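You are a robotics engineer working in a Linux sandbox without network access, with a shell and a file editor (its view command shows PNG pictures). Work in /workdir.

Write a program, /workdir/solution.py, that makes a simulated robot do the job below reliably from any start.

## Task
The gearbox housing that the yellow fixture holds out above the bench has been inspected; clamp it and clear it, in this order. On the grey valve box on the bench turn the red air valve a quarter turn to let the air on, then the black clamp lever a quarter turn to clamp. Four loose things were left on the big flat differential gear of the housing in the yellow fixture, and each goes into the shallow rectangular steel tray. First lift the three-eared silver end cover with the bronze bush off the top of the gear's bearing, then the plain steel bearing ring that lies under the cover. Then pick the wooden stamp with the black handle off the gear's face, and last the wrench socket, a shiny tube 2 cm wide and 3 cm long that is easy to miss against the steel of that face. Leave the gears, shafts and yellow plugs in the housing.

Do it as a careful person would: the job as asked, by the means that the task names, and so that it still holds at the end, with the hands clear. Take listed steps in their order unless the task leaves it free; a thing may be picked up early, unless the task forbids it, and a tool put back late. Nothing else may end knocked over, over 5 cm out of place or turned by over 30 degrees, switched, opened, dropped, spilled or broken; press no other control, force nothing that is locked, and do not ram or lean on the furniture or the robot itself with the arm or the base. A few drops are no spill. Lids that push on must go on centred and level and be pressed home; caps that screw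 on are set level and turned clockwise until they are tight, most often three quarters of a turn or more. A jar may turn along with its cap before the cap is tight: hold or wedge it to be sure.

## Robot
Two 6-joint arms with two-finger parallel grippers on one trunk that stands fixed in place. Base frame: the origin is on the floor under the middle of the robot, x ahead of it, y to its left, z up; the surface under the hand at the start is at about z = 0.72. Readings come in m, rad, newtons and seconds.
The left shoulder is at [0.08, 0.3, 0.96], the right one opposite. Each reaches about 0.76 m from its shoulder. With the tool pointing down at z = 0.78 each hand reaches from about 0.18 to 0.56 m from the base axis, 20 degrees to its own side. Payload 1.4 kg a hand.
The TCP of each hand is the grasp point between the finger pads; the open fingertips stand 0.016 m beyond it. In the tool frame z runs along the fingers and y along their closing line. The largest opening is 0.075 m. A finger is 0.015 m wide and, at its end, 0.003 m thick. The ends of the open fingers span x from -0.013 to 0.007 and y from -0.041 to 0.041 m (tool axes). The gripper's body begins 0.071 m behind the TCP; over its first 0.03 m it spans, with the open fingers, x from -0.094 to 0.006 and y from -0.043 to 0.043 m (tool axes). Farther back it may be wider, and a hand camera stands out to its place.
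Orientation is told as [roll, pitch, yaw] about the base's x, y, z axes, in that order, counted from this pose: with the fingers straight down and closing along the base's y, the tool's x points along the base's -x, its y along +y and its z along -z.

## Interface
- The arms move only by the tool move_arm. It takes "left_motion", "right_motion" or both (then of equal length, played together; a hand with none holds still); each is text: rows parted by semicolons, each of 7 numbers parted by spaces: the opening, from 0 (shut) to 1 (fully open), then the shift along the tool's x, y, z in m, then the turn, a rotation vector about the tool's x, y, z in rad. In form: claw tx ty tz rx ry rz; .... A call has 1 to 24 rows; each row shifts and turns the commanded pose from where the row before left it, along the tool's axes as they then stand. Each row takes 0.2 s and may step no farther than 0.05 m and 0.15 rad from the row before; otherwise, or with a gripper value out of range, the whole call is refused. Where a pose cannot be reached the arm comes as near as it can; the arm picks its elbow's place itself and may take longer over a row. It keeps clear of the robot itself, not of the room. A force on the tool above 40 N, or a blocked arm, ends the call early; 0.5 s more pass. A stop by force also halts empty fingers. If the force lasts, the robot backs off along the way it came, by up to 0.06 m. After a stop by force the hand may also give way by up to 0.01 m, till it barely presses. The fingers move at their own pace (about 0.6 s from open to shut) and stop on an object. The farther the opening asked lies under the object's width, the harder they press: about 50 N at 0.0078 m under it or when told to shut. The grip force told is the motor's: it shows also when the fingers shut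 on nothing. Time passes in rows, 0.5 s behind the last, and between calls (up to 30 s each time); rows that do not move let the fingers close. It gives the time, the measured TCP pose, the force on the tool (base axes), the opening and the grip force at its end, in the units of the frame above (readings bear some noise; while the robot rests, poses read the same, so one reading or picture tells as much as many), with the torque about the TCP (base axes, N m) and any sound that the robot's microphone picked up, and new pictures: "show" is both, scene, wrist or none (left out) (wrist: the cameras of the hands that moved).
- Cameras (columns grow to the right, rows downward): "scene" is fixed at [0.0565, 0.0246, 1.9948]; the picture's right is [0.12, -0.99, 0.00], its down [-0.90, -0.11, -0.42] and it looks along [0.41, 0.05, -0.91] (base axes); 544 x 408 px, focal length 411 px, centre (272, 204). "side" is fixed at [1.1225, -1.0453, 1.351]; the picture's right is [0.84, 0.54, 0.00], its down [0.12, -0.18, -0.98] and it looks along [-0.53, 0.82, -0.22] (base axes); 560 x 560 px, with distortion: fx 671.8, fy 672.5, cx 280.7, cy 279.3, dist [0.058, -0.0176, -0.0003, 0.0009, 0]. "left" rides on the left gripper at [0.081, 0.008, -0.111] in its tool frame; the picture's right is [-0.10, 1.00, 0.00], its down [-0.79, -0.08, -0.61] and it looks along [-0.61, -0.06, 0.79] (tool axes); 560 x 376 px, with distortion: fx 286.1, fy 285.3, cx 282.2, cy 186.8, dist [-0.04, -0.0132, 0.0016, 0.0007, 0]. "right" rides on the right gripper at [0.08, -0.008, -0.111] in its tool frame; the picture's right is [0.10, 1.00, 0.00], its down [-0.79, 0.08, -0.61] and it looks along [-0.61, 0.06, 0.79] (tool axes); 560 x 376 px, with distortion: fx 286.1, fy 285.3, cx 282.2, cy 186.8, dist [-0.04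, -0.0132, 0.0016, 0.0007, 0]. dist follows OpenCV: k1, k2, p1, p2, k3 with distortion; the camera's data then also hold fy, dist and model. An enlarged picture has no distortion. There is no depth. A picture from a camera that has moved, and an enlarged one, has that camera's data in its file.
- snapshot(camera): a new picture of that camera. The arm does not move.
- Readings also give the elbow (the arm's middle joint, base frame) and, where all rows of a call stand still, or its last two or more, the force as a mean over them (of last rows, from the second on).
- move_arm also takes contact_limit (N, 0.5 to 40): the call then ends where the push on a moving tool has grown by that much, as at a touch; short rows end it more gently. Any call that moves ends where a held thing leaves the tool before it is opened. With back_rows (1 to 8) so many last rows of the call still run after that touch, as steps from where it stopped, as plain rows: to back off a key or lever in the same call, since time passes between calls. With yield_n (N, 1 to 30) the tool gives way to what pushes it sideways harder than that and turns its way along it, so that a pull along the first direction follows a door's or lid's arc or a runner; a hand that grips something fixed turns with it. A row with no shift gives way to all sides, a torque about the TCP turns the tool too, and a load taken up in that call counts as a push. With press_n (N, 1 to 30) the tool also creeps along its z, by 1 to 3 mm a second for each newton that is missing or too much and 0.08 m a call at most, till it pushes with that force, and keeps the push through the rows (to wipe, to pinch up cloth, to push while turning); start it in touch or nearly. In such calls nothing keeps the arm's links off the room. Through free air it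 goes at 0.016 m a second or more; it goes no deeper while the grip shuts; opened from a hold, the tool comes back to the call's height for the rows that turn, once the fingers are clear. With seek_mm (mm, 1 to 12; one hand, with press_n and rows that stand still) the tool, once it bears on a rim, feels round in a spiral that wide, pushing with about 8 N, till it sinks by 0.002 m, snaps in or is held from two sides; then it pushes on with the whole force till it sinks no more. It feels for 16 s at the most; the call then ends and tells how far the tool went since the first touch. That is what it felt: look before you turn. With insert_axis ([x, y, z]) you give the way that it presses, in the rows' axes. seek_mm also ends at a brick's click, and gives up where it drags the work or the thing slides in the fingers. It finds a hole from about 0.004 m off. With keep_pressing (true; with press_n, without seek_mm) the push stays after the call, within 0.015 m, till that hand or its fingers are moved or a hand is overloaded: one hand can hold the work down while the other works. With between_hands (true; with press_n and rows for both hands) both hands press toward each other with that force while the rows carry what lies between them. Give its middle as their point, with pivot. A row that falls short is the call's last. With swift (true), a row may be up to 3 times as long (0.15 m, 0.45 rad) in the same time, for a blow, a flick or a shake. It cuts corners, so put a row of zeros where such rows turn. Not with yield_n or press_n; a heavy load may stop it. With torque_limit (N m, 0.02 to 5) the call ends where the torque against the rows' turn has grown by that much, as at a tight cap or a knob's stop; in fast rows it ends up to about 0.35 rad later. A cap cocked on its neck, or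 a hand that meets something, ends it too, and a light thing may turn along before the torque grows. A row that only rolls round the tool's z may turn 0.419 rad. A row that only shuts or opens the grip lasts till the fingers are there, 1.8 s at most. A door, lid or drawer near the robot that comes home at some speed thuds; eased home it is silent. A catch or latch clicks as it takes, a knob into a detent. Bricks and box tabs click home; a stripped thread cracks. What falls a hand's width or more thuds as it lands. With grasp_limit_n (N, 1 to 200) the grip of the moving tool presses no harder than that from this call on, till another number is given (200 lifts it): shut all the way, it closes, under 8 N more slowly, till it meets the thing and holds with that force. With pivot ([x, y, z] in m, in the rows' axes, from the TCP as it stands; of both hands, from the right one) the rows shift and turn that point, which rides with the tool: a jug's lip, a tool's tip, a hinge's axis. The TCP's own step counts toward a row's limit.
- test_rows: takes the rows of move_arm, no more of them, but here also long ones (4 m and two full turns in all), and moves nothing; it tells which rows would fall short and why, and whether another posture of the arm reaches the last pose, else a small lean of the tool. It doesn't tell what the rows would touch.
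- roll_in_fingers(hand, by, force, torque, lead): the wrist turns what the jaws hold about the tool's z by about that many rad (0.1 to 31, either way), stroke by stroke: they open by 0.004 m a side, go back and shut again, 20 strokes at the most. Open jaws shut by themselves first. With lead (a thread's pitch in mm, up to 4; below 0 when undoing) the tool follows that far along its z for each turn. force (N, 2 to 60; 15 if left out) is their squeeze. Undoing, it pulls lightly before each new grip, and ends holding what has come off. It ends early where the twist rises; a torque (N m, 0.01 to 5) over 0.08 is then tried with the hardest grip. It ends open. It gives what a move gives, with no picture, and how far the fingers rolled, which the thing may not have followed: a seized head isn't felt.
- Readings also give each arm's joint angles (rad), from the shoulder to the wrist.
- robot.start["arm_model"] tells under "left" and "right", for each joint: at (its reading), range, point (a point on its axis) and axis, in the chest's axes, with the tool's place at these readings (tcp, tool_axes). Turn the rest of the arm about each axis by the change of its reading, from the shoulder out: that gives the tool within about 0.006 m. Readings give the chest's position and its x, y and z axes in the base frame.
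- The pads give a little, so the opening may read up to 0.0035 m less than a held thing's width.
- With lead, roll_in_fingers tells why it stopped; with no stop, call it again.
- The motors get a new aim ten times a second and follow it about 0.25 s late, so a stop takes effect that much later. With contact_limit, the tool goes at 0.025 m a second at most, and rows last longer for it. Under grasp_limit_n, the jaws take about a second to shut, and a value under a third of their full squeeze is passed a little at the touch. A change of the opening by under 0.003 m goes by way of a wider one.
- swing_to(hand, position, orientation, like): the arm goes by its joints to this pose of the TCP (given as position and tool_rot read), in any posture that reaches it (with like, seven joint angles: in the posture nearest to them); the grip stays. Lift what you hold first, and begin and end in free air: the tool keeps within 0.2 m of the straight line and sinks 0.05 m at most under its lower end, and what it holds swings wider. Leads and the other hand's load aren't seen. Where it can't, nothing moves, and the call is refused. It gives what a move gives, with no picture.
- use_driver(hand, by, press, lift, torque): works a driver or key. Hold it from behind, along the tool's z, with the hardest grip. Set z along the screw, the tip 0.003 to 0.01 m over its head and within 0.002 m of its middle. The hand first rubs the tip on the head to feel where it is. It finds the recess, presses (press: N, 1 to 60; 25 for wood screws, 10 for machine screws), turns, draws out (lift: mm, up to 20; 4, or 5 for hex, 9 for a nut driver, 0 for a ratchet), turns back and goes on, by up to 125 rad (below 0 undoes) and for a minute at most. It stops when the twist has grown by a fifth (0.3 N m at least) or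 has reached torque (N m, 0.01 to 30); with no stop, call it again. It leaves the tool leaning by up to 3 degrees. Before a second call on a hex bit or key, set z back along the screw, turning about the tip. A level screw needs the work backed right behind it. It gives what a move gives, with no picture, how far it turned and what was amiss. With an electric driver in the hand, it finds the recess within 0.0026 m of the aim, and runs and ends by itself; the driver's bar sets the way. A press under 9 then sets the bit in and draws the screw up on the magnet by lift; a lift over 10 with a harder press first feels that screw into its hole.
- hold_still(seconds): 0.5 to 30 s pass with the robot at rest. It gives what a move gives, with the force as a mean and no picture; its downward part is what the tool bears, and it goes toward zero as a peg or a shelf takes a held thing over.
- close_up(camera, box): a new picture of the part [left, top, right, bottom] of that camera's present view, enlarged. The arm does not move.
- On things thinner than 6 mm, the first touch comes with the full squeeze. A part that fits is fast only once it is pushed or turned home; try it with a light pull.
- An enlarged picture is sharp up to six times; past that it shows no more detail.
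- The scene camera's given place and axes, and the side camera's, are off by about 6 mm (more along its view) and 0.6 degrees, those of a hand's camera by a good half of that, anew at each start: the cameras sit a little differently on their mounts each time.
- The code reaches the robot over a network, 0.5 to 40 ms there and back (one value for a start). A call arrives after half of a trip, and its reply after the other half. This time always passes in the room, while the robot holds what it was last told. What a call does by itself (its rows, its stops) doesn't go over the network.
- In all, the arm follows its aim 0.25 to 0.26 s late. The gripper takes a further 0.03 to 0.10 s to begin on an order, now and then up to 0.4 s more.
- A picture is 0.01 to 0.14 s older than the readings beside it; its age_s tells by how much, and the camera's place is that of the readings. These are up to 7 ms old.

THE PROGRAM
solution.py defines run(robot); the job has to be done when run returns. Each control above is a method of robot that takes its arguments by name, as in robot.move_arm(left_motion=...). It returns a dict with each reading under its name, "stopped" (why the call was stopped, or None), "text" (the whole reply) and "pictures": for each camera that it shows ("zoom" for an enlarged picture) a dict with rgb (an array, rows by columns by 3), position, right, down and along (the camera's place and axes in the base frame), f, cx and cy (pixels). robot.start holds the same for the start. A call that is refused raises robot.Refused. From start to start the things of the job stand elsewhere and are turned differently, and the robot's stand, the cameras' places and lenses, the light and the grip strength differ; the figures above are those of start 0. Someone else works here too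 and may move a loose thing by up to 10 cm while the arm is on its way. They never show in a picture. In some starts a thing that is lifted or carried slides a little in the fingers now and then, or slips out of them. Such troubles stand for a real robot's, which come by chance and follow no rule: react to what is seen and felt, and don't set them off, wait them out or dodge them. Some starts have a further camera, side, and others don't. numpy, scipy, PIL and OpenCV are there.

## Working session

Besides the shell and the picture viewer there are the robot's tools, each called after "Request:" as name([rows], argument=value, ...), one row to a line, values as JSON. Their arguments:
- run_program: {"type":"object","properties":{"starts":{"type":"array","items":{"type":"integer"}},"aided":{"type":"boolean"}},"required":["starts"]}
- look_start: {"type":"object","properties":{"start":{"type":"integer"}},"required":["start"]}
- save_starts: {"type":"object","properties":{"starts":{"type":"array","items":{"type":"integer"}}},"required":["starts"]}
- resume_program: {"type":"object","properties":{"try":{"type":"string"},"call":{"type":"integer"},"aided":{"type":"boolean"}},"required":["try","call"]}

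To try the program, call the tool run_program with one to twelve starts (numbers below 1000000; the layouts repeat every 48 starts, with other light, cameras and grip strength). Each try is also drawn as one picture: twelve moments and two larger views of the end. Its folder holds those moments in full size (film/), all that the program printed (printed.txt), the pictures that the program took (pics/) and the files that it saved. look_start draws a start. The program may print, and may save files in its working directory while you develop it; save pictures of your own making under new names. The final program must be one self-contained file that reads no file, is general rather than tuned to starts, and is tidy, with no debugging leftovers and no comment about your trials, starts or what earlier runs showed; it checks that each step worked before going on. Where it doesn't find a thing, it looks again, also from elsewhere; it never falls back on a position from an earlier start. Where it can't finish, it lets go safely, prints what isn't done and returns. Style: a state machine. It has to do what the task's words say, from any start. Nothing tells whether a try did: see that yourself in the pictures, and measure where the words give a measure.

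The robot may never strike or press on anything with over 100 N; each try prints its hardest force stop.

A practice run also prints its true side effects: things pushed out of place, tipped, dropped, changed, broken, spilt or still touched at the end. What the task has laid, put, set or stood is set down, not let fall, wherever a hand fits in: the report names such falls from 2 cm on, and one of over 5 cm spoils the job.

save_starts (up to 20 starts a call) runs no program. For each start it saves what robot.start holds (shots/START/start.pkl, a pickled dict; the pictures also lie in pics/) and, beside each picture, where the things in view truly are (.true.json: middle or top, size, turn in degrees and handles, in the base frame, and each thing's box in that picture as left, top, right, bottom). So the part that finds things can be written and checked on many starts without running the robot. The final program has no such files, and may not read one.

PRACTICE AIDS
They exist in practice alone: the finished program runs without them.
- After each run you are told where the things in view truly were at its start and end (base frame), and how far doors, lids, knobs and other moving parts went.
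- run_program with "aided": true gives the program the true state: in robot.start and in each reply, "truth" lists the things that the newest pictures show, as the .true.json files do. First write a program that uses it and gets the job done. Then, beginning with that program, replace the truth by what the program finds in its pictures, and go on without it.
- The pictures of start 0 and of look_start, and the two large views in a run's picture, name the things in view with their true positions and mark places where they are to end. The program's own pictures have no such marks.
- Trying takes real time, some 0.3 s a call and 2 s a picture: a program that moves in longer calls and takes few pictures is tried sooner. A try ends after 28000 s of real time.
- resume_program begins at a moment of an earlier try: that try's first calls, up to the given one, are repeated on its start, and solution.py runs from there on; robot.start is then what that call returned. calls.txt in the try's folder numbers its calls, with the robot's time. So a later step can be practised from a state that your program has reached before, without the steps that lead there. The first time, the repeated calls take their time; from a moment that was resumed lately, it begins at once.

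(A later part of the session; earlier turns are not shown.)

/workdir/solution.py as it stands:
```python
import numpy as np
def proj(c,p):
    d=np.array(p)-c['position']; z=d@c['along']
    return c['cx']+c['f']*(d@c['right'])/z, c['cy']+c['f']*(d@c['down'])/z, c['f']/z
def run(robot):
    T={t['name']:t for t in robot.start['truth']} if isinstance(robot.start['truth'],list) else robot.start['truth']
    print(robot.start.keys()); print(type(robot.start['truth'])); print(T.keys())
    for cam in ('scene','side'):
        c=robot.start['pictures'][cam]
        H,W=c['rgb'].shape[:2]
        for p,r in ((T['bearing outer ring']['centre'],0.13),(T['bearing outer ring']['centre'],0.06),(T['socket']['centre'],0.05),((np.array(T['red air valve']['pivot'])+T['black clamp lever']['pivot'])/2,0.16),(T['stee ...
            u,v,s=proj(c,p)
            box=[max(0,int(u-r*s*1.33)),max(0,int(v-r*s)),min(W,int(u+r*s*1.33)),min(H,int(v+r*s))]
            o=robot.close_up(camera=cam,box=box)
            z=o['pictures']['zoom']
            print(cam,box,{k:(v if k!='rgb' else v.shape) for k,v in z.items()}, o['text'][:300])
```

View /tmp/v/a.png

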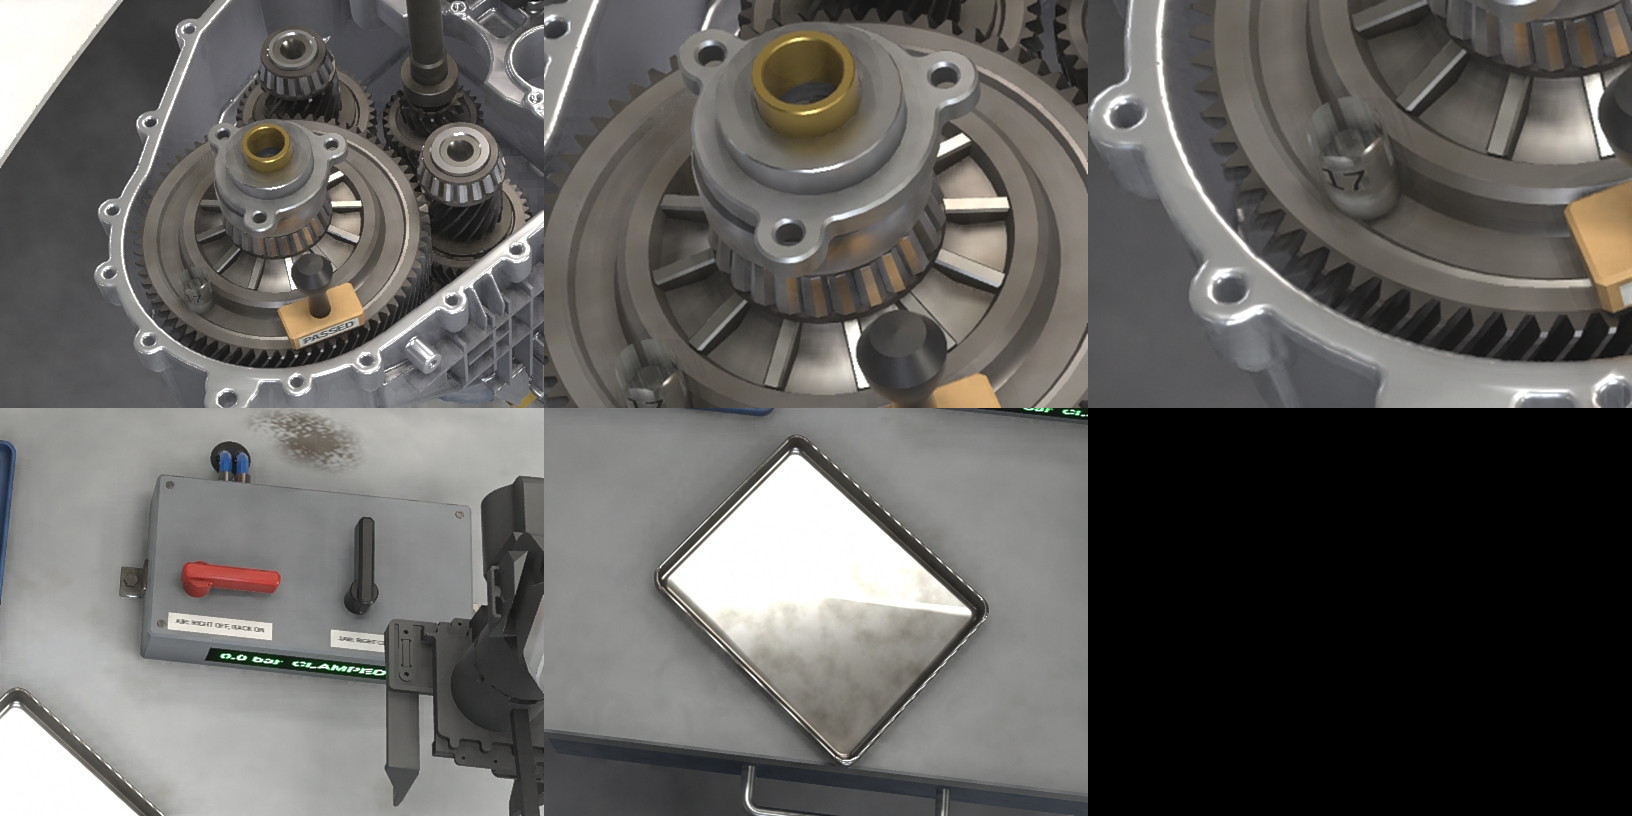

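View /tmp/v/b.png

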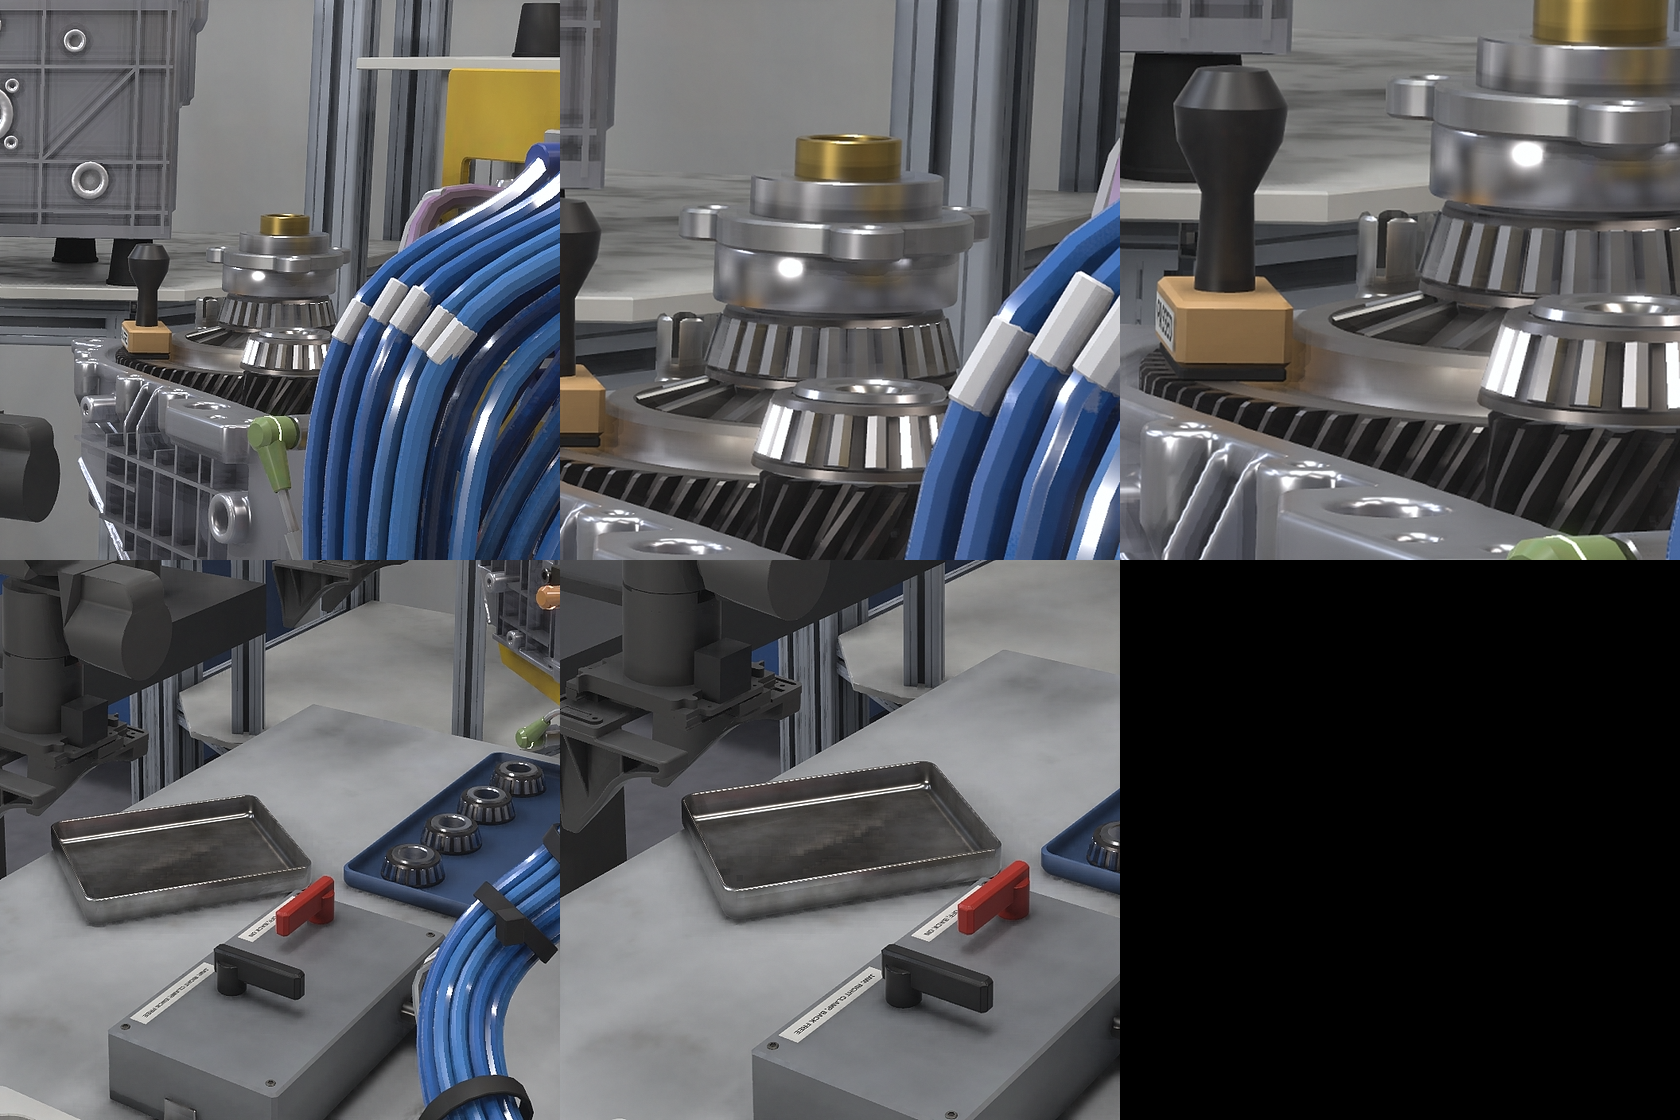

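```bash
mkdir -p /workdir/dev; cd /workdir/dev; cat > kin.py <<'E'
import numpy as np, pickle
from scipy.spatial.transform import Rotation as Ro
from scipy.optimize import least_squares
def rot(v): return Ro.from_rotvec(v).as_matrix()
R0=np.diag([-1.,1,-1])
def att(yaw,dip,roll=0):
    """tool pointing along heading yaw, dip below the horizontal (deg)"""
    return rot([0,0,np.radians(yaw)])@rot([0,-np.radians(90-dip),0])@R0@rot([0,0,np.radians(roll)])
class Arm:
    def __init__(s,start,side):
        m=start['arm_model'][side]; s.m=m
        s.at=np.array(m['at']); s.rng=np.array(m['range']); s.pt=np.array(m['point'])+start['chest position']; s.ax=np.array(m['axis'])
        s.tcp=np.array(m['tcp'])+start['chest position']; s.R=np.array(m['tool_axes']).T
        s.J=[0,1,3,4,5,6]
    def fk(s,q,pts=False):
        R=np.eye(3);t=np.zeros(3);P=[]
        for i in s.J:
            P.append(R@s.pt[i]+t)
            r=rot(s.ax[i]/np.linalg.norm(s.ax[i])*(q[i]-s.at[i]))
            t=R@(s.pt[i]-r@s.pt[i])+t; R=R@r
        if pts: return P
        return R@s.tcp+t,R@s.R
    def ik(s,p,R,q0=None):
        q0=np.array(s.at if q0 is None else q0,float)
        def f(x):
            q=np.zeros(7);q[s.J]=x
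            a,b=s.fk(q)
            return np.r_[a-p,0.2*Ro.from_matrix(b@R.T).as_rotvec()]
        lo=s.rng[s.J,0].copy();hi=s.rng[s.J,1].copy(); lo[2]=0.24
        r=least_squares(f,np.clip(q0[s.J],lo+1e-3,hi-1e-3),bounds=(lo,hi))
        q=np.zeros(7);q[s.J]=r.x
        return q,np.linalg.norm(r.fun)
if __name__=='__main__':
    st=pickle.load(open('../shots/0/start.pkl','rb'))
    L=Arm(st,'left');Rr=Arm(st,'right')
    print(L.fk(L.at), att(0,90))
    np.set_printoptions(precision=2,suppress=True)
    for name,p in [('cover',[.63,.246,1.232]),('cover far',[.68,.246,1.232]),('cover near',[.58,.246,1.232]),('cover+lift far',[.67,.246,1.26]),('ring',[.627,.249,1.209]),('ring far',[.677,.249,1.209]),('stamp',[.558,.208,1.205]),('stamp far',[.608,.208,1.205]),('sock',[.565,.29,1.178]),('sock far',[.615,.29,1.178]),('tray far',[.427,-.175,.74]),('tray far2',[.353,-.22,.74]),('tray near',[.349,.079,.74])]:
        for yaw in (0,-15,-30,-45,-60):
            ok=[d for d in range(-10,91,2) if L.ik(np.array(p),att(yaw,d))[1]<5e-4]
            print(name,yaw,(min(ok),max(ok)) if ok else None,end=' | ')
        print()
    for name,p in [('red',[.58,-.15,.795]),('red far',[.65,-.08,.795]),('black',[.65,-.255,.795]),('black 2',[.65,-.205,.795])]:
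        for yaw in (0,20):
            ok=[d for d in range(-10,91,2) if Rr.ik(np.array(p),att(yaw,d))[1]<5e-4]
            print(name,yaw,(min(ok),max(ok)) if ok else None,end=' | ')
        print()
E
time python3 kin.py
```

```text
(array([0.3067, 0.2983, 0.8853]), array([[-0.9999,  0.01  ,  0.006 ],
       [ 0.01  ,  0.9999, -0.005 ],
       [-0.0061, -0.0049, -1.    ]])) [[-1.  0.  0.]
 [ 0.  1.  0.]
 [ 0.  0. -1.]]
cover 0 (-10, 18) | cover -15 (-10, 18) | cover -30 (-10, 14) | cover -45 (-10, 8) | cover -60 (-10, 0) | 
cover far 0 (-10, 8) | cover far -15 (-10, 8) | cover far -30 (-10, 4) | cover far -45 (-10, -2) | cover far -60 None | 
cover near 0 (-10, 24) | cover near -15 (-10, 24) | cover near -30 (-10, 22) | cover near -45 (-10, 16) | cover near -60 (-10, 8) | 
cover+lift far 0 (-10, 6) | cover+lift far -15 (-10, 6) | cover+lift far -30 (-10, 2) | cover+lift far -45 (-10, -4) | cover+lift far -60 None | 
ring 0 (-10, 22) | ring -15 (-10, 22) | ring -30 (-10, 18) | ring -45 (-10, 12) | ring -60 (-10, 4) | 
ring far 0 (-10, 14) | ring far -15 (-10, 14) | ring far -30 (-10, 10) | ring far -45 (-10, 2) | ring far -60 (-10, -6) | 
stamp 0 (-10, 32) | stamp -15 (-10, 32) | stamp -30 (-10, 30) | stamp -45 (-10, 26) | stamp -60 (-10, 16) | 
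stamp far 0 (-10, 24) | stamp far -15 (-10, 24) | stamp far -30 (-10, 22) | stamp far -45 (-10, 18) | stamp far -60 (-10, 10) | 
sock 0 (-10, 38) | sock -15 (-10, 36) | sock -30 (-10, 34) | sock -45 (-10, 26) | sock -60 (-10, 14) | 
sock far 0 (-10, 30) | sock far -15 (-10, 28) | sock far -30 (-10, 24) | sock far -45 (-10, 18) | sock far -60 (-10, 6) | 
tray far 0 (-10, 52) | tray far -15 (-8, 60) | tray far -30 (-4, 62) | tray far -45 (-2, 64) | tray far -60 (-2, 64) | 
tray far2 0 (-8, 46) | tray far2 -15 (-8, 58) | tray far2 -30 (-6, 62) | tray far2 -45 (-2, 64) | tray far2 -60 (-2, 64) | 
tray near 0 (16, 90) | tray near -15 (24, 90) | tray near -30 (28, 90) | tray near -45 (28, 90) | tray near -60 (24, 90) | 
red 0 (2, 76) | red 20 (4, 76) | 
red far 0 (-10, 54) | red far 20 (-10, 56) | 
black 0 (-4, 64) | black 20 (-4, 64) | 
black 2 0 (-4, 62) | black 2 20 (-4, 62) | 
real	3m54.846s
user	3m51.229s
sys	0m0.265s
```

```bash
cd /workdir/dev; cat > util.py <<'E'
import numpy as np, pickle, json, glob, cv2
def load(s):
    d=pickle.load(open(f'/workdir/shots/{s}/start.pkl','rb'))
    T={}
    for f in glob.glob(f'/workdir/shots/{s}/pics/*.true.json'):
        for t in json.load(open(f))['things']: T[t['name']]=t
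    return d,T
def loadpic(path):
    c=json.load(open(path.replace('.png','.json')))
    for k in ('position','right','down','along','dist'):
        if k in c: c[k]=np.array(c[k])
    c['rgb']=cv2.imread(path)[...,::-1].copy()
    return c
def proj(c,P):
    d=np.asarray(P,float)-c['position']; z=d@c['along']; x=d@c['right']/z; y=d@c['down']/z
    if 'dist' in c:
        k1,k2,p1,p2,k3=c['dist']; r=x*x+y*y; g=1+k1*r+k2*r*r+k3*r**3
        x,y=x*g+2*p1*x*y+p2*(r+2*x*x), y*g+p1*(r+2*y*y)+2*p2*x*y
    return np.stack([c['cx']+c['f']*x,c['cy']+c.get('fy',c['f'])*y],-1)
def rectify(c,ctr,z,half,res):
    n=int(2*half/res); g=(np.arange(n)-(n-1)/2)*res
    X=ctr[0]-g[:,None]+0*g[None]; Y=ctr[1]-g[None]+0*g[:,None]
    uv=proj(c,np.stack([X,Y,X*0+z],-1)).astype(np.float32)-0.5
    return cv2.remap(c['rgb'],uv[...,0],uv[...,1],cv2.INTER_CUBIC)
def sheet(ims,n,path,rgb=True):
    ims=list(ims); h=max(i.shape[0] for i in ims); w=max(i.shape[1] for i in ims)
    ims=[np.pad(i if i.ndim==3 else np.dstack([i]*3),((0,h-i.shape[0]),(0,w-i.shape[1]),(0,0))) for i in ims]
    while len(ims)%n: ims.append(ims[0]*0)
    o=np.vstack([np.hstack(ims[i:i+n]) for i in range(0,len(ims),n)])
    cv2.imwrite(path,o[...,::-1] if rgb else o)
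E
python3 -c "
from util import *
ims=[]
for s in (34,1,0,18):
    d,T=load(s); c=T['bearing outer ring']['centre']
    im=rectify(d['pictures']['scene'],c,1.155,0.2,0.0005).copy()
    for r in (0.095,0.125,0.15): cv2.circle(im,(400,400),int(r/0.0005),(255,0,0),1)
    ims.append(im)
sheet(ims,2,'/tmp/v/a.png')
"
```

```text
(no output)
```

View /tmp/v/a.png

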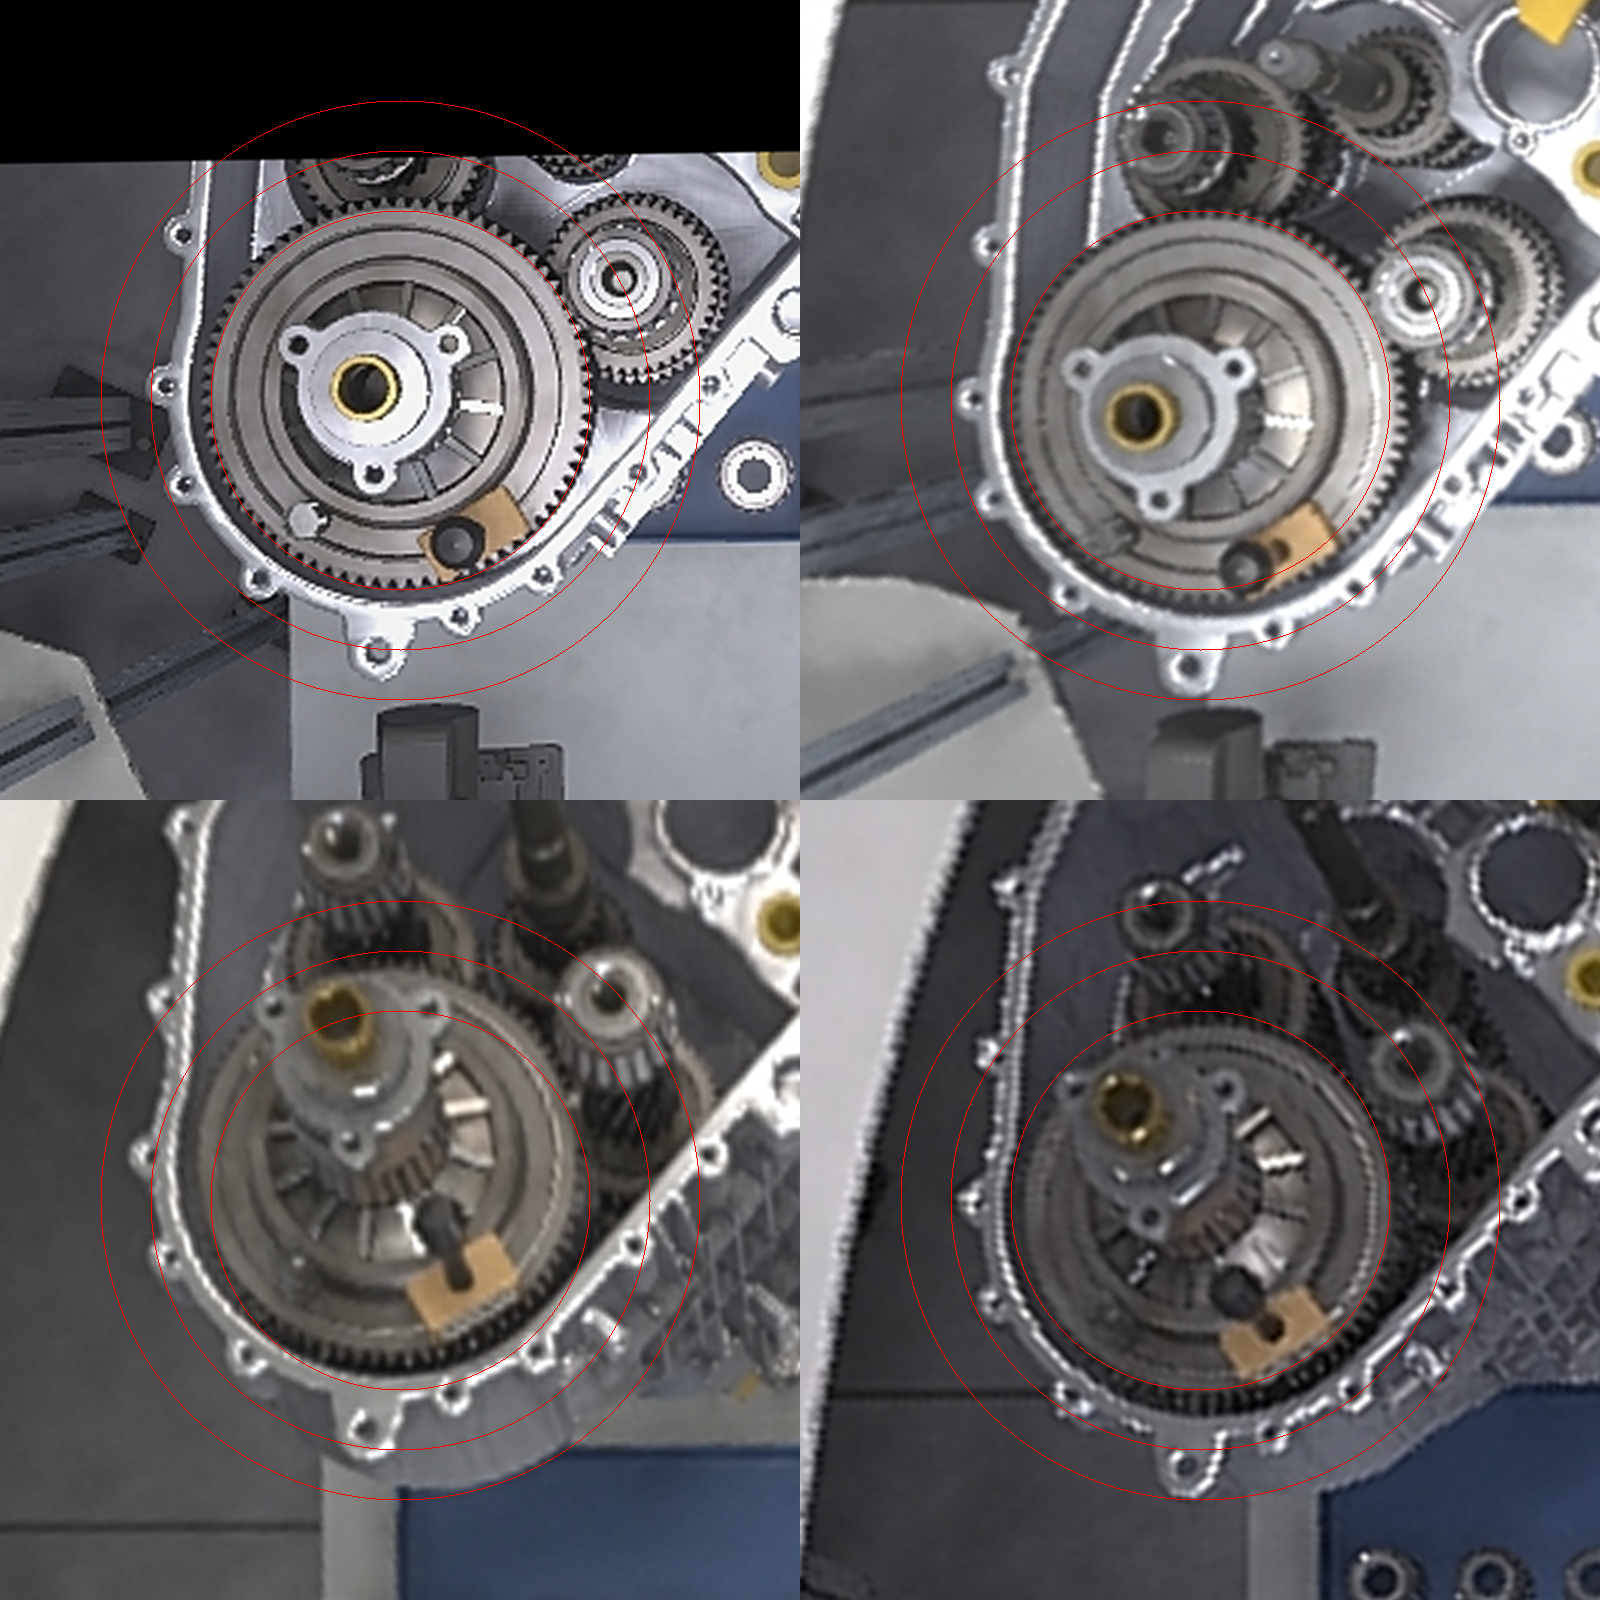

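```bash
cd /workdir/dev; cat > base.py <<'E'
import math
import numpy as np
import cv2
from scipy.spatial.transform import Rotation

TOOL_DOWN = np.diag([-1.0, 1.0, -1.0])


def rot(v):
    return cv2.Rodrigues(np.asarray(v, float))[0]


def rotvec(R):
    return Rotation.from_matrix(R).as_rotvec()


def attitude(heading, dip, roll=0.0):
    h, d, r = np.radians([heading, dip, roll])
    return rot([0, 0, h]) @ rot([0, d - math.pi / 2, 0]) @ TOOL_DOWN @ rot([0, 0, r])


def read_pose(reply, side):
    R = Rotation.from_euler('xyz', reply[side + '_tool_rot']).as_matrix() @ TOOL_DOWN
    return np.array(reply[side + '_position'], float), R


class Chain:
    def __init__(self, start, side):
        m = start['arm_model'][side]
        C = np.array(start['chest axes'], float).T
        o = np.array(start['chest position'], float)
        self.free = [i for i, r in enumerate(m['range']) if r[1] > r[0]]
        self.at = np.array(m['at'])[self.free]
        self.lo, self.hi = np.array(m['range'])[self.free].T
        self.point = np.array(m['point'])[self.free] @ C.T + o
        axis = np.array(m['axis'])[self.free] @ C.T
        self.axis = axis / np.linalg.norm(axis, axis=1, keepdims=True)
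        self.tcp = C @ m['tcp'] + o
        u, _, vt = np.linalg.svd(C @ np.array(m['tool_axes']).T)
        self.R = u @ vt
        self.lo = self.lo.copy(); self.lo[2] = 0.26

    def fk(self, q):
        R, t = np.eye(3), np.zeros(3)
        points, axes = [], []
        for p, a, d in zip(self.point, self.axis, q - self.at):
            points.append(R @ p + t)
            axes.append(R @ a)
            r = rot(a * d)
            t = R @ (p - r @ p) + t
            R = R @ r
        return R @ self.tcp + t, R @ self.R, np.array(points), np.array(axes)

    def ik(self, p, R, q=None):
        q = self.at.copy() if q is None else np.array(q)
        for _ in range(40):
            tp, tR, points, axes = self.fk(q)
            e = np.r_[p - tp, 0.2 * cv2.Rodrigues(R @ tR.T)[0].ravel()]
            if np.linalg.norm(e) < 2e-4:
                return q
            J = np.vstack([np.cross(axes, tp - points).T, 0.2 * axes.T])
            step = J.T @ np.linalg.solve(J @ J.T + 1e-5 * np.eye(6), e)
            q = np.clip(q + step / max(1, np.abs(step).max() / 0.4), self.lo, self.hi)
        return None


class Hand:
    def __init__(self, robot, side):
        self.robot, self.side = robot, side
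        self.chain = Chain(robot.start, side)
        self.reply = robot.start
        self.cp, self.cR = read_pose(robot.start, side)
        self.claw = 1.0

    def pose(self):
        return read_pose(self.reply, self.side)

    def send(self, rows, **kw):
        text = '; '.join(' '.join('%.5f' % x for x in r) for r in rows)
        self.reply = self.robot.move_arm(**{self.side + '_motion': text}, **kw)
        return self.reply

    def go(self, way, step=0.03, turn=0.1, claw=None, **kw):
        if claw is not None: self.claw = claw
        poses = []
        p0, R0 = self.cp, self.cR
        for p, R in way:
            p = np.array(p, float)
            w = rotvec(R0.T @ R)
            n = max(1, math.ceil(max(np.linalg.norm(p - p0) / step, np.linalg.norm(w) / turn)))
            poses += [(p0 + (p - p0) * k / n, R0 @ rot(w * k / n)) for k in range(1, n + 1)]
            p0, R0 = p, R
        while poses:
            part, poses = poses[:24], poses[24:]
            rows = []
            for p, R in part:
                rows.append(np.r_[self.claw, self.cR.T @ (p - self.cp), rotvec(self.cR.T @ R)])
                self.cp, self.cR = p, R
            k2 = dict(kw)
            if poses: k2.pop('show', None)
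            r = self.send(rows, **k2)
            if r['stopped']: break
        return r

    def log(self, tag=''):
        p, R = self.pose()
        r, s = self.reply, self.side
        print(tag, 't%.1f' % r['time_s'], 'cmd', self.cp.round(4), 'err mm', ((p - self.cp) * 1000).round(1), 'deg', np.degrees(rotvec(R @ self.cR.T)).round(1),
              'F', r[s + '_contact_force'], 'T', r[s + '_torque'], 'w', r[s + '_grip_width'], r[s + '_finger_force'], 'q', r[s + '_joint angles'], r['stopped'])


def project(c, P):
    d = np.asarray(P, float) - c['position']
    z = d @ c['along']
    x, y = d @ c['right'] / z, d @ c['down'] / z
    if 'dist' in c:
        k1, k2, p1, p2, k3 = c['dist']
        r = x * x + y * y
        g = 1 + k1 * r + k2 * r * r + k3 * r ** 3
        x, y = x * g + 2 * p1 * x * y + p2 * (r + 2 * x * x), y * g + p1 * (r + 2 * y * y) + 2 * p2 * x * y
    return np.stack([c['cx'] + c['f'] * x, c['cy'] + c.get('fy', c['f']) * y], -1)


def zoom(robot, cam, name, p, r):
    u, v = project(cam, p)
    s = cam['f'] / ((np.asarray(p) - cam['position']) @ cam['along'])
    H, W = cam['rgb'].shape[:2]
    a = W / H
    box = [max(0, int(u - r * s * a)), max(0, int(v - r * s)), min(W, int(u + r * s * a)), min(H, int(v + r * s))]
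    return robot.close_up(camera=name, box=box)['pictures']['zoom']
E
cat > e1.py <<'E'
def run(robot):
    np.set_printoptions(suppress=True, linewidth=200)
    T={t['name']:t for t in robot.start['truth']}
    P=robot.start['pictures']
    L=Hand(robot,'left'); L.log('start')
    zoom(robot,P['side'],'side',L.cp+[0,0,0.1],0.17)
    Rr=Hand(robot,'right')
    zoom(robot,P['side'],'side',Rr.cp+[0,0,0.1],0.15)
    for i in range(3):
        L.send([[1,0,0,0,0,0,0]]); L.log('zero')
    print(L.reply['text'])
    g=np.array(T['bearing outer ring']['centre'])
    way=[([0.27,0.28,0.95],attitude(0,80)),([0.30,0.28,1.1],attitude(0,55)),([0.33,0.28,1.24],attitude(0,40))]
    for p,R in way: print(L.chain.ik(np.array(p),R))
    L.go(way,show='both'); L.log('a'); print(L.reply['text'])
    for i in range(3):
        L.send([[1,0,0,0,0,0,0]]); L.log('zero')
    h=-15; d=np.array([math.cos(math.radians(h)),math.sin(math.radians(h)),0])
    for back,z,dip in ((0.2,1.27,32),(0.14,1.26,26),(0.10,1.25,20),(0.07,1.235,14)):
        p=g-d*back; p[2]=z
        print(L.chain.ik(p,attitude(h,dip)))
        L.go([(p,attitude(h,dip))],show='both'); L.log('b')
        zoom(robot,P['side'],'side',p+[-0.03,0,0],0.17)
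        zoom(robot,P['scene'],'scene',p+[-0.03,0,0],0.17)
        print([ (t['name'],t['box']) for t in L.reply['truth']])
    print(L.reply['truth'])
E
cat base.py e1.py > ../solution.py
```

```text
(no output)
```

Request:
run_program(starts=[0], aided=true)

```text
start 0: the program crashed; ended at 9 s after 12 calls; force stops 0; side effects: none; picture: runs/006_start0/film.png
truly, at the start (base frame, m): red air valve middle [0.58, -0.146, 0.794], turned to 0.0 degrees (shut 0.0, open 90.0); black clamp lever middle [0.596, -0.255, 0.794], turned to 90.0 degrees (shut 0.0, open 90.0); bearing end cover middle [0.63, 0.246, 1.227], turned -90.0 degrees; steel drip tray middle [0.365, -0.03, 0.732], turned -38.0 degrees; bearing outer ring middle [0.627, 0.249, 1.209], turned -90.0 degrees; inspection stamp middle [0.558, 0.208, 1.195], turned -59.0 degrees; socket middle [0.565, 0.29, 1.175], turned -90.0 degrees; taper roller bearing middle [0.56, 0.31, 0.735], turned -90.0 degrees; taper roller bearing middle [0.56, 0.23, 0.735], turned -60.0 degrees; taper roller bearing middle [0.56, 0.15, 0.735], turned -30.0 degrees; blue parts tray middle [0.61, 0.19, 0.729], turned -90.0 degrees; plugs drawer middle [0.386, -0.07, 0.597], slid to 0.0 (shut 0.0, open 0.36); taper roller bearing middle [0.56, 0.07, 0.735], turned 0.0 degrees; bolts drawer middle [0.386, -0.57, 0.597], slid to 0.0 (shut 0.0, open 0.36); differential gear middle [0.627, 0.249, 1.111], turned -39.0 degrees; gauge plunger middle [0.64, -0.63, 0.801], slid to -0.0 (shut 0.0, open 0.037)
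truly, at the end (base frame, m): red air valve middle [0.58, -0.146, 0.794], turned to 0.0 degrees (shut 0.0, open 90.0); black clamp lever middle [0.596, -0.255, 0.794], turned to 90.0 degrees (shut 0.0, open 90.0); bearing end cover middle [0.63, 0.246, 1.227], turned -90.0 degrees; steel drip tray middle [0.365, -0.03, 0.732], turned -38.0 degrees; bearing outer ring middle [0.627, 0.249, 1.209], turned -90.0 degrees; inspection stamp middle [0.558, 0.208, 1.195], turned -59.0 degrees; socket middle [0.565, 0.29, 1.175], turned -90.0 degrees; bronze bush middle [0.63, 0.246, 1.238], slid to 0.0 (shut 0.0, open 0.011); differential gear middle [0.627, 0.249, 1.111], turned -39.0 degrees; short-pinion output shaft middle [0.682, 0.135, 1.082], turned -22.0 degrees; plugs drawer middle [0.386, -0.07, 0.597], slid to 0.0 (shut 0.0, open 0.36); wide-gear output shaft middle [0.758, 0.261, 1.079], turned -5.0 degrees; bolts drawer middle [0.386, -0.57, 0.597], slid to 0.0 (shut 0.0, open 0.36); gearbox housing middle [0.706, 0.218, 1.061], turned -39.0 degrees; yellow dust plug middle [0.743, 0.053, 1.151], turned -66.0 degrees; gauge plunger middle [0.64, -0.63, 0.801], slid to -0.0 (shut 0.0, open 0.037)
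truly, parts that move: red air valve turns from 0 (shut) to 90 (open) degrees: 0 at the start, 0 to 0 on the way, 0 at the end; black clamp lever turns from 0 (shut) to 90 (open) degrees: 90 at the start, 90 to 90 on the way, 90 at the end; plugs drawer slides from 0 (shut) to 360 (open) mm: 0 at the start, 0 to 0 on the way, 0 at the end; bolts drawer slides from 0 (shut) to 360 (open) mm: 0 at the start, 0 to 0 on the way, 0 at the end; gauge plunger slides from 0 (shut) to 37 (open) mm: -0 at the start, -0 to -0 on the way, -0 at the end; bronze bush slides from 0 (shut) to 11 (open) mm: 0 at the start, 0 to 0 on the way, 0 at the end
0.96]
chest axes: [[1.0, 0.0, 0.0], [0.0, 1.0, 0.0], [0.0, 0.0, 1.0]]
[ 0.08976626 -0.22367168  2.12623057  1.0651269   1.586434    0.08844369]
[ 0.11138209 -0.39997745  1.71929739  1.21425639  1.63468932  0.09138496]
[ 0.11767632 -0.17650214  1.01451715  1.43426133  1.66096176  0.07585535]
a t5.7 cmd [0.33 0.28 1.24] err mm [-1.2  0.2  1. ] deg [-0.4 -0.3  0.4] F [-1.6, 1.1, -7.7] T [-0.06, -0.09, -0.03] w 0.0754 0.1 q [0.113, -0.183, 0.0, 1.019, 1.431, 1.656, 0.082] None
time_s: 5.7
left_position: [0.3288, 0.2802, 1.241]
left_tool_rot: [-0.012, -0.878, 0.016]
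left_contact_force: [-1.6, 1.1, -7.7]
left_torque: [-0.06, -0.09, -0.03]
left_grip_width: 0.0754
left_finger_force: 0.1
left_joint angles: [0.113, -0.183, 0.0, 1.019, 1.431, 1.656, 0.082]
left_elbow: [0.0336, 0.3034, 1.2186]
right_position: [0.3987, -0.2997, 0.8846]
right_tool_rot: [-0.005, -0.007, 0.009]
right_contact_force: [-0.7, 0.9, 0.2]
right_torque: [-0.01, 0.02, 0.02]
right_grip_width: 0.0748
right_finger_force: 0.0
right_joint angles: [0.003, 0.468, 0.0, 1.627, 1.04, 1.576, -0.005]
right_elbow: [0.1961, -0.2997, 1.1969]
left joints allow a turn about the tool's z of: [2.269, -2.094]
chest position: [-0.0001, 0.0002, 0.96]
chest axes: [[1.0, 0.0, 0.0], [0.0, 1.0, 0.0], [0.0, 0.0, 1.0]]
zero t6.5 cmd [0.33 0.28 1.24] err mm [-1.2  0.2  1.1] deg [-0.4 -0.4  0.4] F [-1.3, 1.5, -4.4] T [-0.06, -0.04, -0.02] w 0.0754 0.1 q [0.113, -0.183, 0.0, 1.019, 1.431, 1.656, 0.082] None
zero t7.2 cmd [0.33 0.28 1.24] err mm [-1.2  0.2  1.1] deg [-0.4 -0.4  0.4] F [-1.2, 1.6, -4.1] T [-0.09, -0.07, 0.0] w 0.0754 0.1 q [0.113, -0.183, 0.0, 1.019, 1.431, 1.656, 0.082] None
zero t8.0 cmd [0.33 0.28 1.24] err mm [-1.2  0.2  1.1] deg [-0.4 -0.4  0.4] F [-1.9, 1.7, -4.5] T [-0.06, -0.06, 0.0] w 0.0754 0.1 q [0.113, -0.183, 0.0, 1.018, 1.431, 1.656, 0.082] None
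[-0.11865389  0.20791753  0.55597416  1.39915971  1.25054618 -0.20880724]
b t9.3 cmd [0.4338 0.3008 1.27  ] err mm [-1.1 -0.7  1.6] deg [ 0.1 -0.5  0.2] F [-3.7, -2.2, -7.7] T [0.02, -0.05, 0.07] w 0.0754 0.1 q [-0.117, 0.188, 0.0, 0.583, 1.381, 1.255, -0.206] None
Traceback (most recent call last):
  File "solution.py", line 155, in run
    print([ (t['name'],t['box']) for t in L.reply['truth']])
                       ~^^^^^^^
KeyError: 'box'
```

```bash
cd /workdir/dev; head -12 ../runs/006_start0/printed.txt; sed -i "s/t\['box'\]/t.get('box')/" e1.py; cat base.py e1.py > ../solution.py
```

```text
start t0.0 cmd [0.3066 0.2982 0.8852] err mm [0. 0. 0.] deg [0. 0. 0.] F [0.0, -0.8, -0.6] T [0.01, 0.03, 0.01] w 0.0754 0.1 q [0.005, 0.136, 0.0, 2.063, 0.935, 1.566, -0.005] None
zero t0.9 cmd [0.3066 0.2982 0.8852] err mm [ 0.  -0.2  0. ] deg [-0.  -0.1 -0. ] F [0.8, 0.1, -0.2] T [0.03, 0.0, -0.03] w 0.0754 0.1 q [0.005, 0.136, 0.0, 2.063, 0.935, 1.566, -0.005] None
zero t1.7 cmd [0.3066 0.2982 0.8852] err mm [ 0.  -0.2  0. ] deg [-0.  -0.1 -0. ] F [0.0, -0.3, 0.2] T [0.0, 0.05, 0.02] w 0.0754 0.1 q [0.005, 0.136, 0.0, 2.063, 0.935, 1.566, -0.005] None
zero t2.4 cmd [0.3066 0.2982 0.8852] err mm [ 0.  -0.2  0. ] deg [-0.  -0.1 -0. ] F [0.3, 0.1, 0.7] T [-0.01, -0.02, -0.01] w 0.0754 0.0 q [0.005, 0.136, 0.0, 2.063, 0.935, 1.566, -0.005] None
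time_s: 2.4
left_position: [0.3066, 0.298, 0.8852]
left_tool_rot: [-0.005, -0.007, -0.011]
left_contact_force: [0.3, 0.1, 0.7]
left_mean force: [-0.12, -0.13, -0.25]
left_torque: [-0.01, -0.02, -0.01]
left_grip_width: 0.0754
left_finger_force: 0.0
```

Request:
run_program(starts=[0], aided=true)

```text
start 0: the program ran to its end; ended at 13 s after 21 calls; force stops 0; side effects: none; picture: runs/007_start0/film.png
truly, at the start (base frame, m): red air valve middle [0.58, -0.146, 0.794], turned to 0.0 degrees (shut 0.0, open 90.0); black clamp lever middle [0.596, -0.255, 0.794], turned to 90.0 degrees (shut 0.0, open 90.0); bearing end cover middle [0.63, 0.246, 1.227], turned -90.0 degrees; steel drip tray middle [0.365, -0.03, 0.732], turned -38.0 degrees; bearing outer ring middle [0.627, 0.249, 1.209], turned -90.0 degrees; inspection stamp middle [0.558, 0.208, 1.195], turned -59.0 degrees; socket middle [0.565, 0.29, 1.175], turned -90.0 degrees; taper roller bearing middle [0.56, 0.31, 0.735], turned -90.0 degrees; taper roller bearing middle [0.56, 0.23, 0.735], turned -60.0 degrees; taper roller bearing middle [0.56, 0.15, 0.735], turned -30.0 degrees; blue parts tray middle [0.61, 0.19, 0.729], turned -90.0 degrees; plugs drawer middle [0.386, -0.07, 0.597], slid to 0.0 (shut 0.0, open 0.36); taper roller bearing middle [0.56, 0.07, 0.735], turned 0.0 degrees; bolts drawer middle [0.386, -0.57, 0.597], slid to 0.0 (shut 0.0, open 0.36); differential gear middle [0.627, 0.249, 1.111], turned -39.0 degrees; gauge plunger middle [0.64, -0.63, 0.801], slid to -0.0 (shut 0.0, open 0.037)
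truly, at the end (base frame, m): red air valve middle [0.58, -0.146, 0.794], turned to 0.0 degrees (shut 0.0, open 90.0); black clamp lever middle [0.596, -0.255, 0.794], turned to 90.0 degrees (shut 0.0, open 90.0); bearing end cover middle [0.63, 0.246, 1.227], turned -90.0 degrees; steel drip tray middle [0.365, -0.03, 0.732], turned -38.0 degrees; bearing outer ring middle [0.627, 0.249, 1.209], turned -90.0 degrees; inspection stamp middle [0.558, 0.208, 1.195], turned -59.0 degrees; socket middle [0.565, 0.29, 1.175], turned -90.0 degrees; bronze bush middle [0.63, 0.246, 1.238], slid to 0.0 (shut 0.0, open 0.011); differential gear middle [0.627, 0.249, 1.111], turned -39.0 degrees; short-pinion output shaft middle [0.682, 0.135, 1.082], turned -22.0 degrees; wide-gear output shaft middle [0.758, 0.261, 1.079], turned -5.0 degrees; gearbox housing middle [0.706, 0.218, 1.061], turned -39.0 degrees; input shaft middle [0.786, 0.173, 1.125], turned 12.0 degrees; yellow dust plug middle [0.743, 0.053, 1.151], turned -66.0 degrees; yellow dust plug middle [0.857, 0.227, 1.151], turned -66.0 degrees; plugs drawer middle [0.386, -0.07, 0.597], slid to 0.0 (shut 0.0, open 0.36)
truly, parts that move: red air valve turns from 0 (shut) to 90 (open) degrees: 0 at the start, 0 to 0 on the way, 0 at the end; black clamp lever turns from 0 (shut) to 90 (open) degrees: 90 at the start, 90 to 90 on the way, 90 at the end; plugs drawer slides from 0 (shut) to 360 (open) mm: 0 at the start, 0 to 0 on the way, 0 at the end; bolts drawer slides from 0 (shut) to 360 (open) mm: 0 at the start, 0 to 0 on the way, 0 at the end; gauge plunger slides from 0 (shut) to 37 (open) mm: -0 at the start, -0 to -0 on the way, -0 at the end; bronze bush slides from 0 (shut) to 11 (open) mm: 0 at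 the start, 0 to 0 on the way, 0 at the end
 air valve', 'centre': [0.58, -0.146, 0.794], 'handles': [[0.58, -0.166, 0.799]], 'moves': 'turns', 'axis': [0.0, 0.0, 1.0], 'pivot': [0.58, -0.13, 0.775], 'now': 0.0, 'shut_open': [0.0, 90.0]}, {'name': 'black clamp lever', 'centre': [0.596, -0.255, 0.794], 'handles': [[0.616, -0.255, 0.799]], 'moves': 'turns', 'axis': [0.0, 0.0, 1.0], 'pivot': [0.58, -0.255, 0.775], 'now': 90.0, 'shut_open': [0.0, 90.0]}, {'name': 'bearing end cover', 'centre': [0.63, 0.246, 1.227], 'size': [0.084, 0.084, 0.02], 'yaw': -90.0, 'tilt': 0, 'foot_top_z': [1.217, 1.237]}, {'name': 'steel drip tray', 'centre': [0.365, -0.03, 0.732], 'size': [0.17, 0.21, 0.025], 'yaw': -38.0, 'tilt': 0, 'foot_top_z': [0.72, 0.745]}, {'name': 'bearing outer ring', 'centre': [0.627, 0.249, 1.209], 'size': [0.069, 0.066, 0.016], 'yaw': -90.0, 'tilt': 0, 'foot_top_z': [1.201, 1.217]}, {'name': 'inspection stamp', 'centre': [0.558, 0.208, 1.195], 'size': [0.05, 0.026, 0.068], 'yaw': -59.0, 'tilt': 0, 'foot_top_z': [1.161, 1.229]}, {'name': 'socket', 'centre': [0.565, 0.29, 1.175], 'size': [0.024, 0.021, 0.028], 'yaw': -90.0, 'tilt': 0, 'foot_top_z': [1.161, 1.189]}, {'name': 'bronze bush', 'centre': [0.63, 0.246, 1.238], 'moves': 'slides', 'axis': [0.0, 0.0, -1.0], 'now': 0.0, 'shut_open': [0.0, 0.011]}, {'name': 'differential gear', 'centre': [0.627, 0.249, 1.111], 'size': [0.189, 0.189, 0.18], 'yaw': -39.0, 'tilt': 0, 'foot_top_z': [1.021, 1.201]}, {'name': 'short-pinion output shaft', 'centre': [0.682, 0.135, 1.082], 'size': [0.1, 0.1, 0.22], 'yaw': -22.0, 'tilt': 0, 'foot_top_z': [0.972, 1.192]}, {'name': 'wide-gear output shaft', 'centre': [0.758, 0.261, 1.079], 'size': [0.098, 0.098, 0.215], 'yaw': -5.0, 'tilt': 0, 'foot_top_z': [0.972, 1.187]}, {'name': 'gearbox housing',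 'centre': [0.706, 0.218, 1.061], 'size': [0.414, 0.358, 0.197], 'yaw': -39.0, 'tilt': 0, 'foot_top_z': [0.963, 1.16]}, {'name': 'input shaft', 'centre': [0.786, 0.173, 1.125], 'size': [0.068, 0.068, 0.306], 'yaw': 12.0, 'tilt': 0, 'foot_top_z': [0.972, 1.278]}, {'name': 'yellow dust plug', 'centre': [0.743, 0.053, 1.151], 'size': [0.03, 0.03, 0.018], 'yaw': -66.0, 'tilt': 0, 'foot_top_z': [1.142, 1.159]}, {'name': 'yellow dust plug', 'centre': [0.857, 0.227, 1.151], 'size': [0.03, 0.03, 0.018], 'yaw': -66.0, 'tilt': 0, 'foot_top_z': [1.142, 1.159]}, {'name': 'plugs drawer', 'centre': [0.386, -0.07, 0.597], 'handles': [[0.212, -0.07, 0.605]], 'moves': 'slides', 'axis': [-1.0, 0.0, 0.0], 'now': 0.0, 'shut_open': [0.0, 0.36]}]
```

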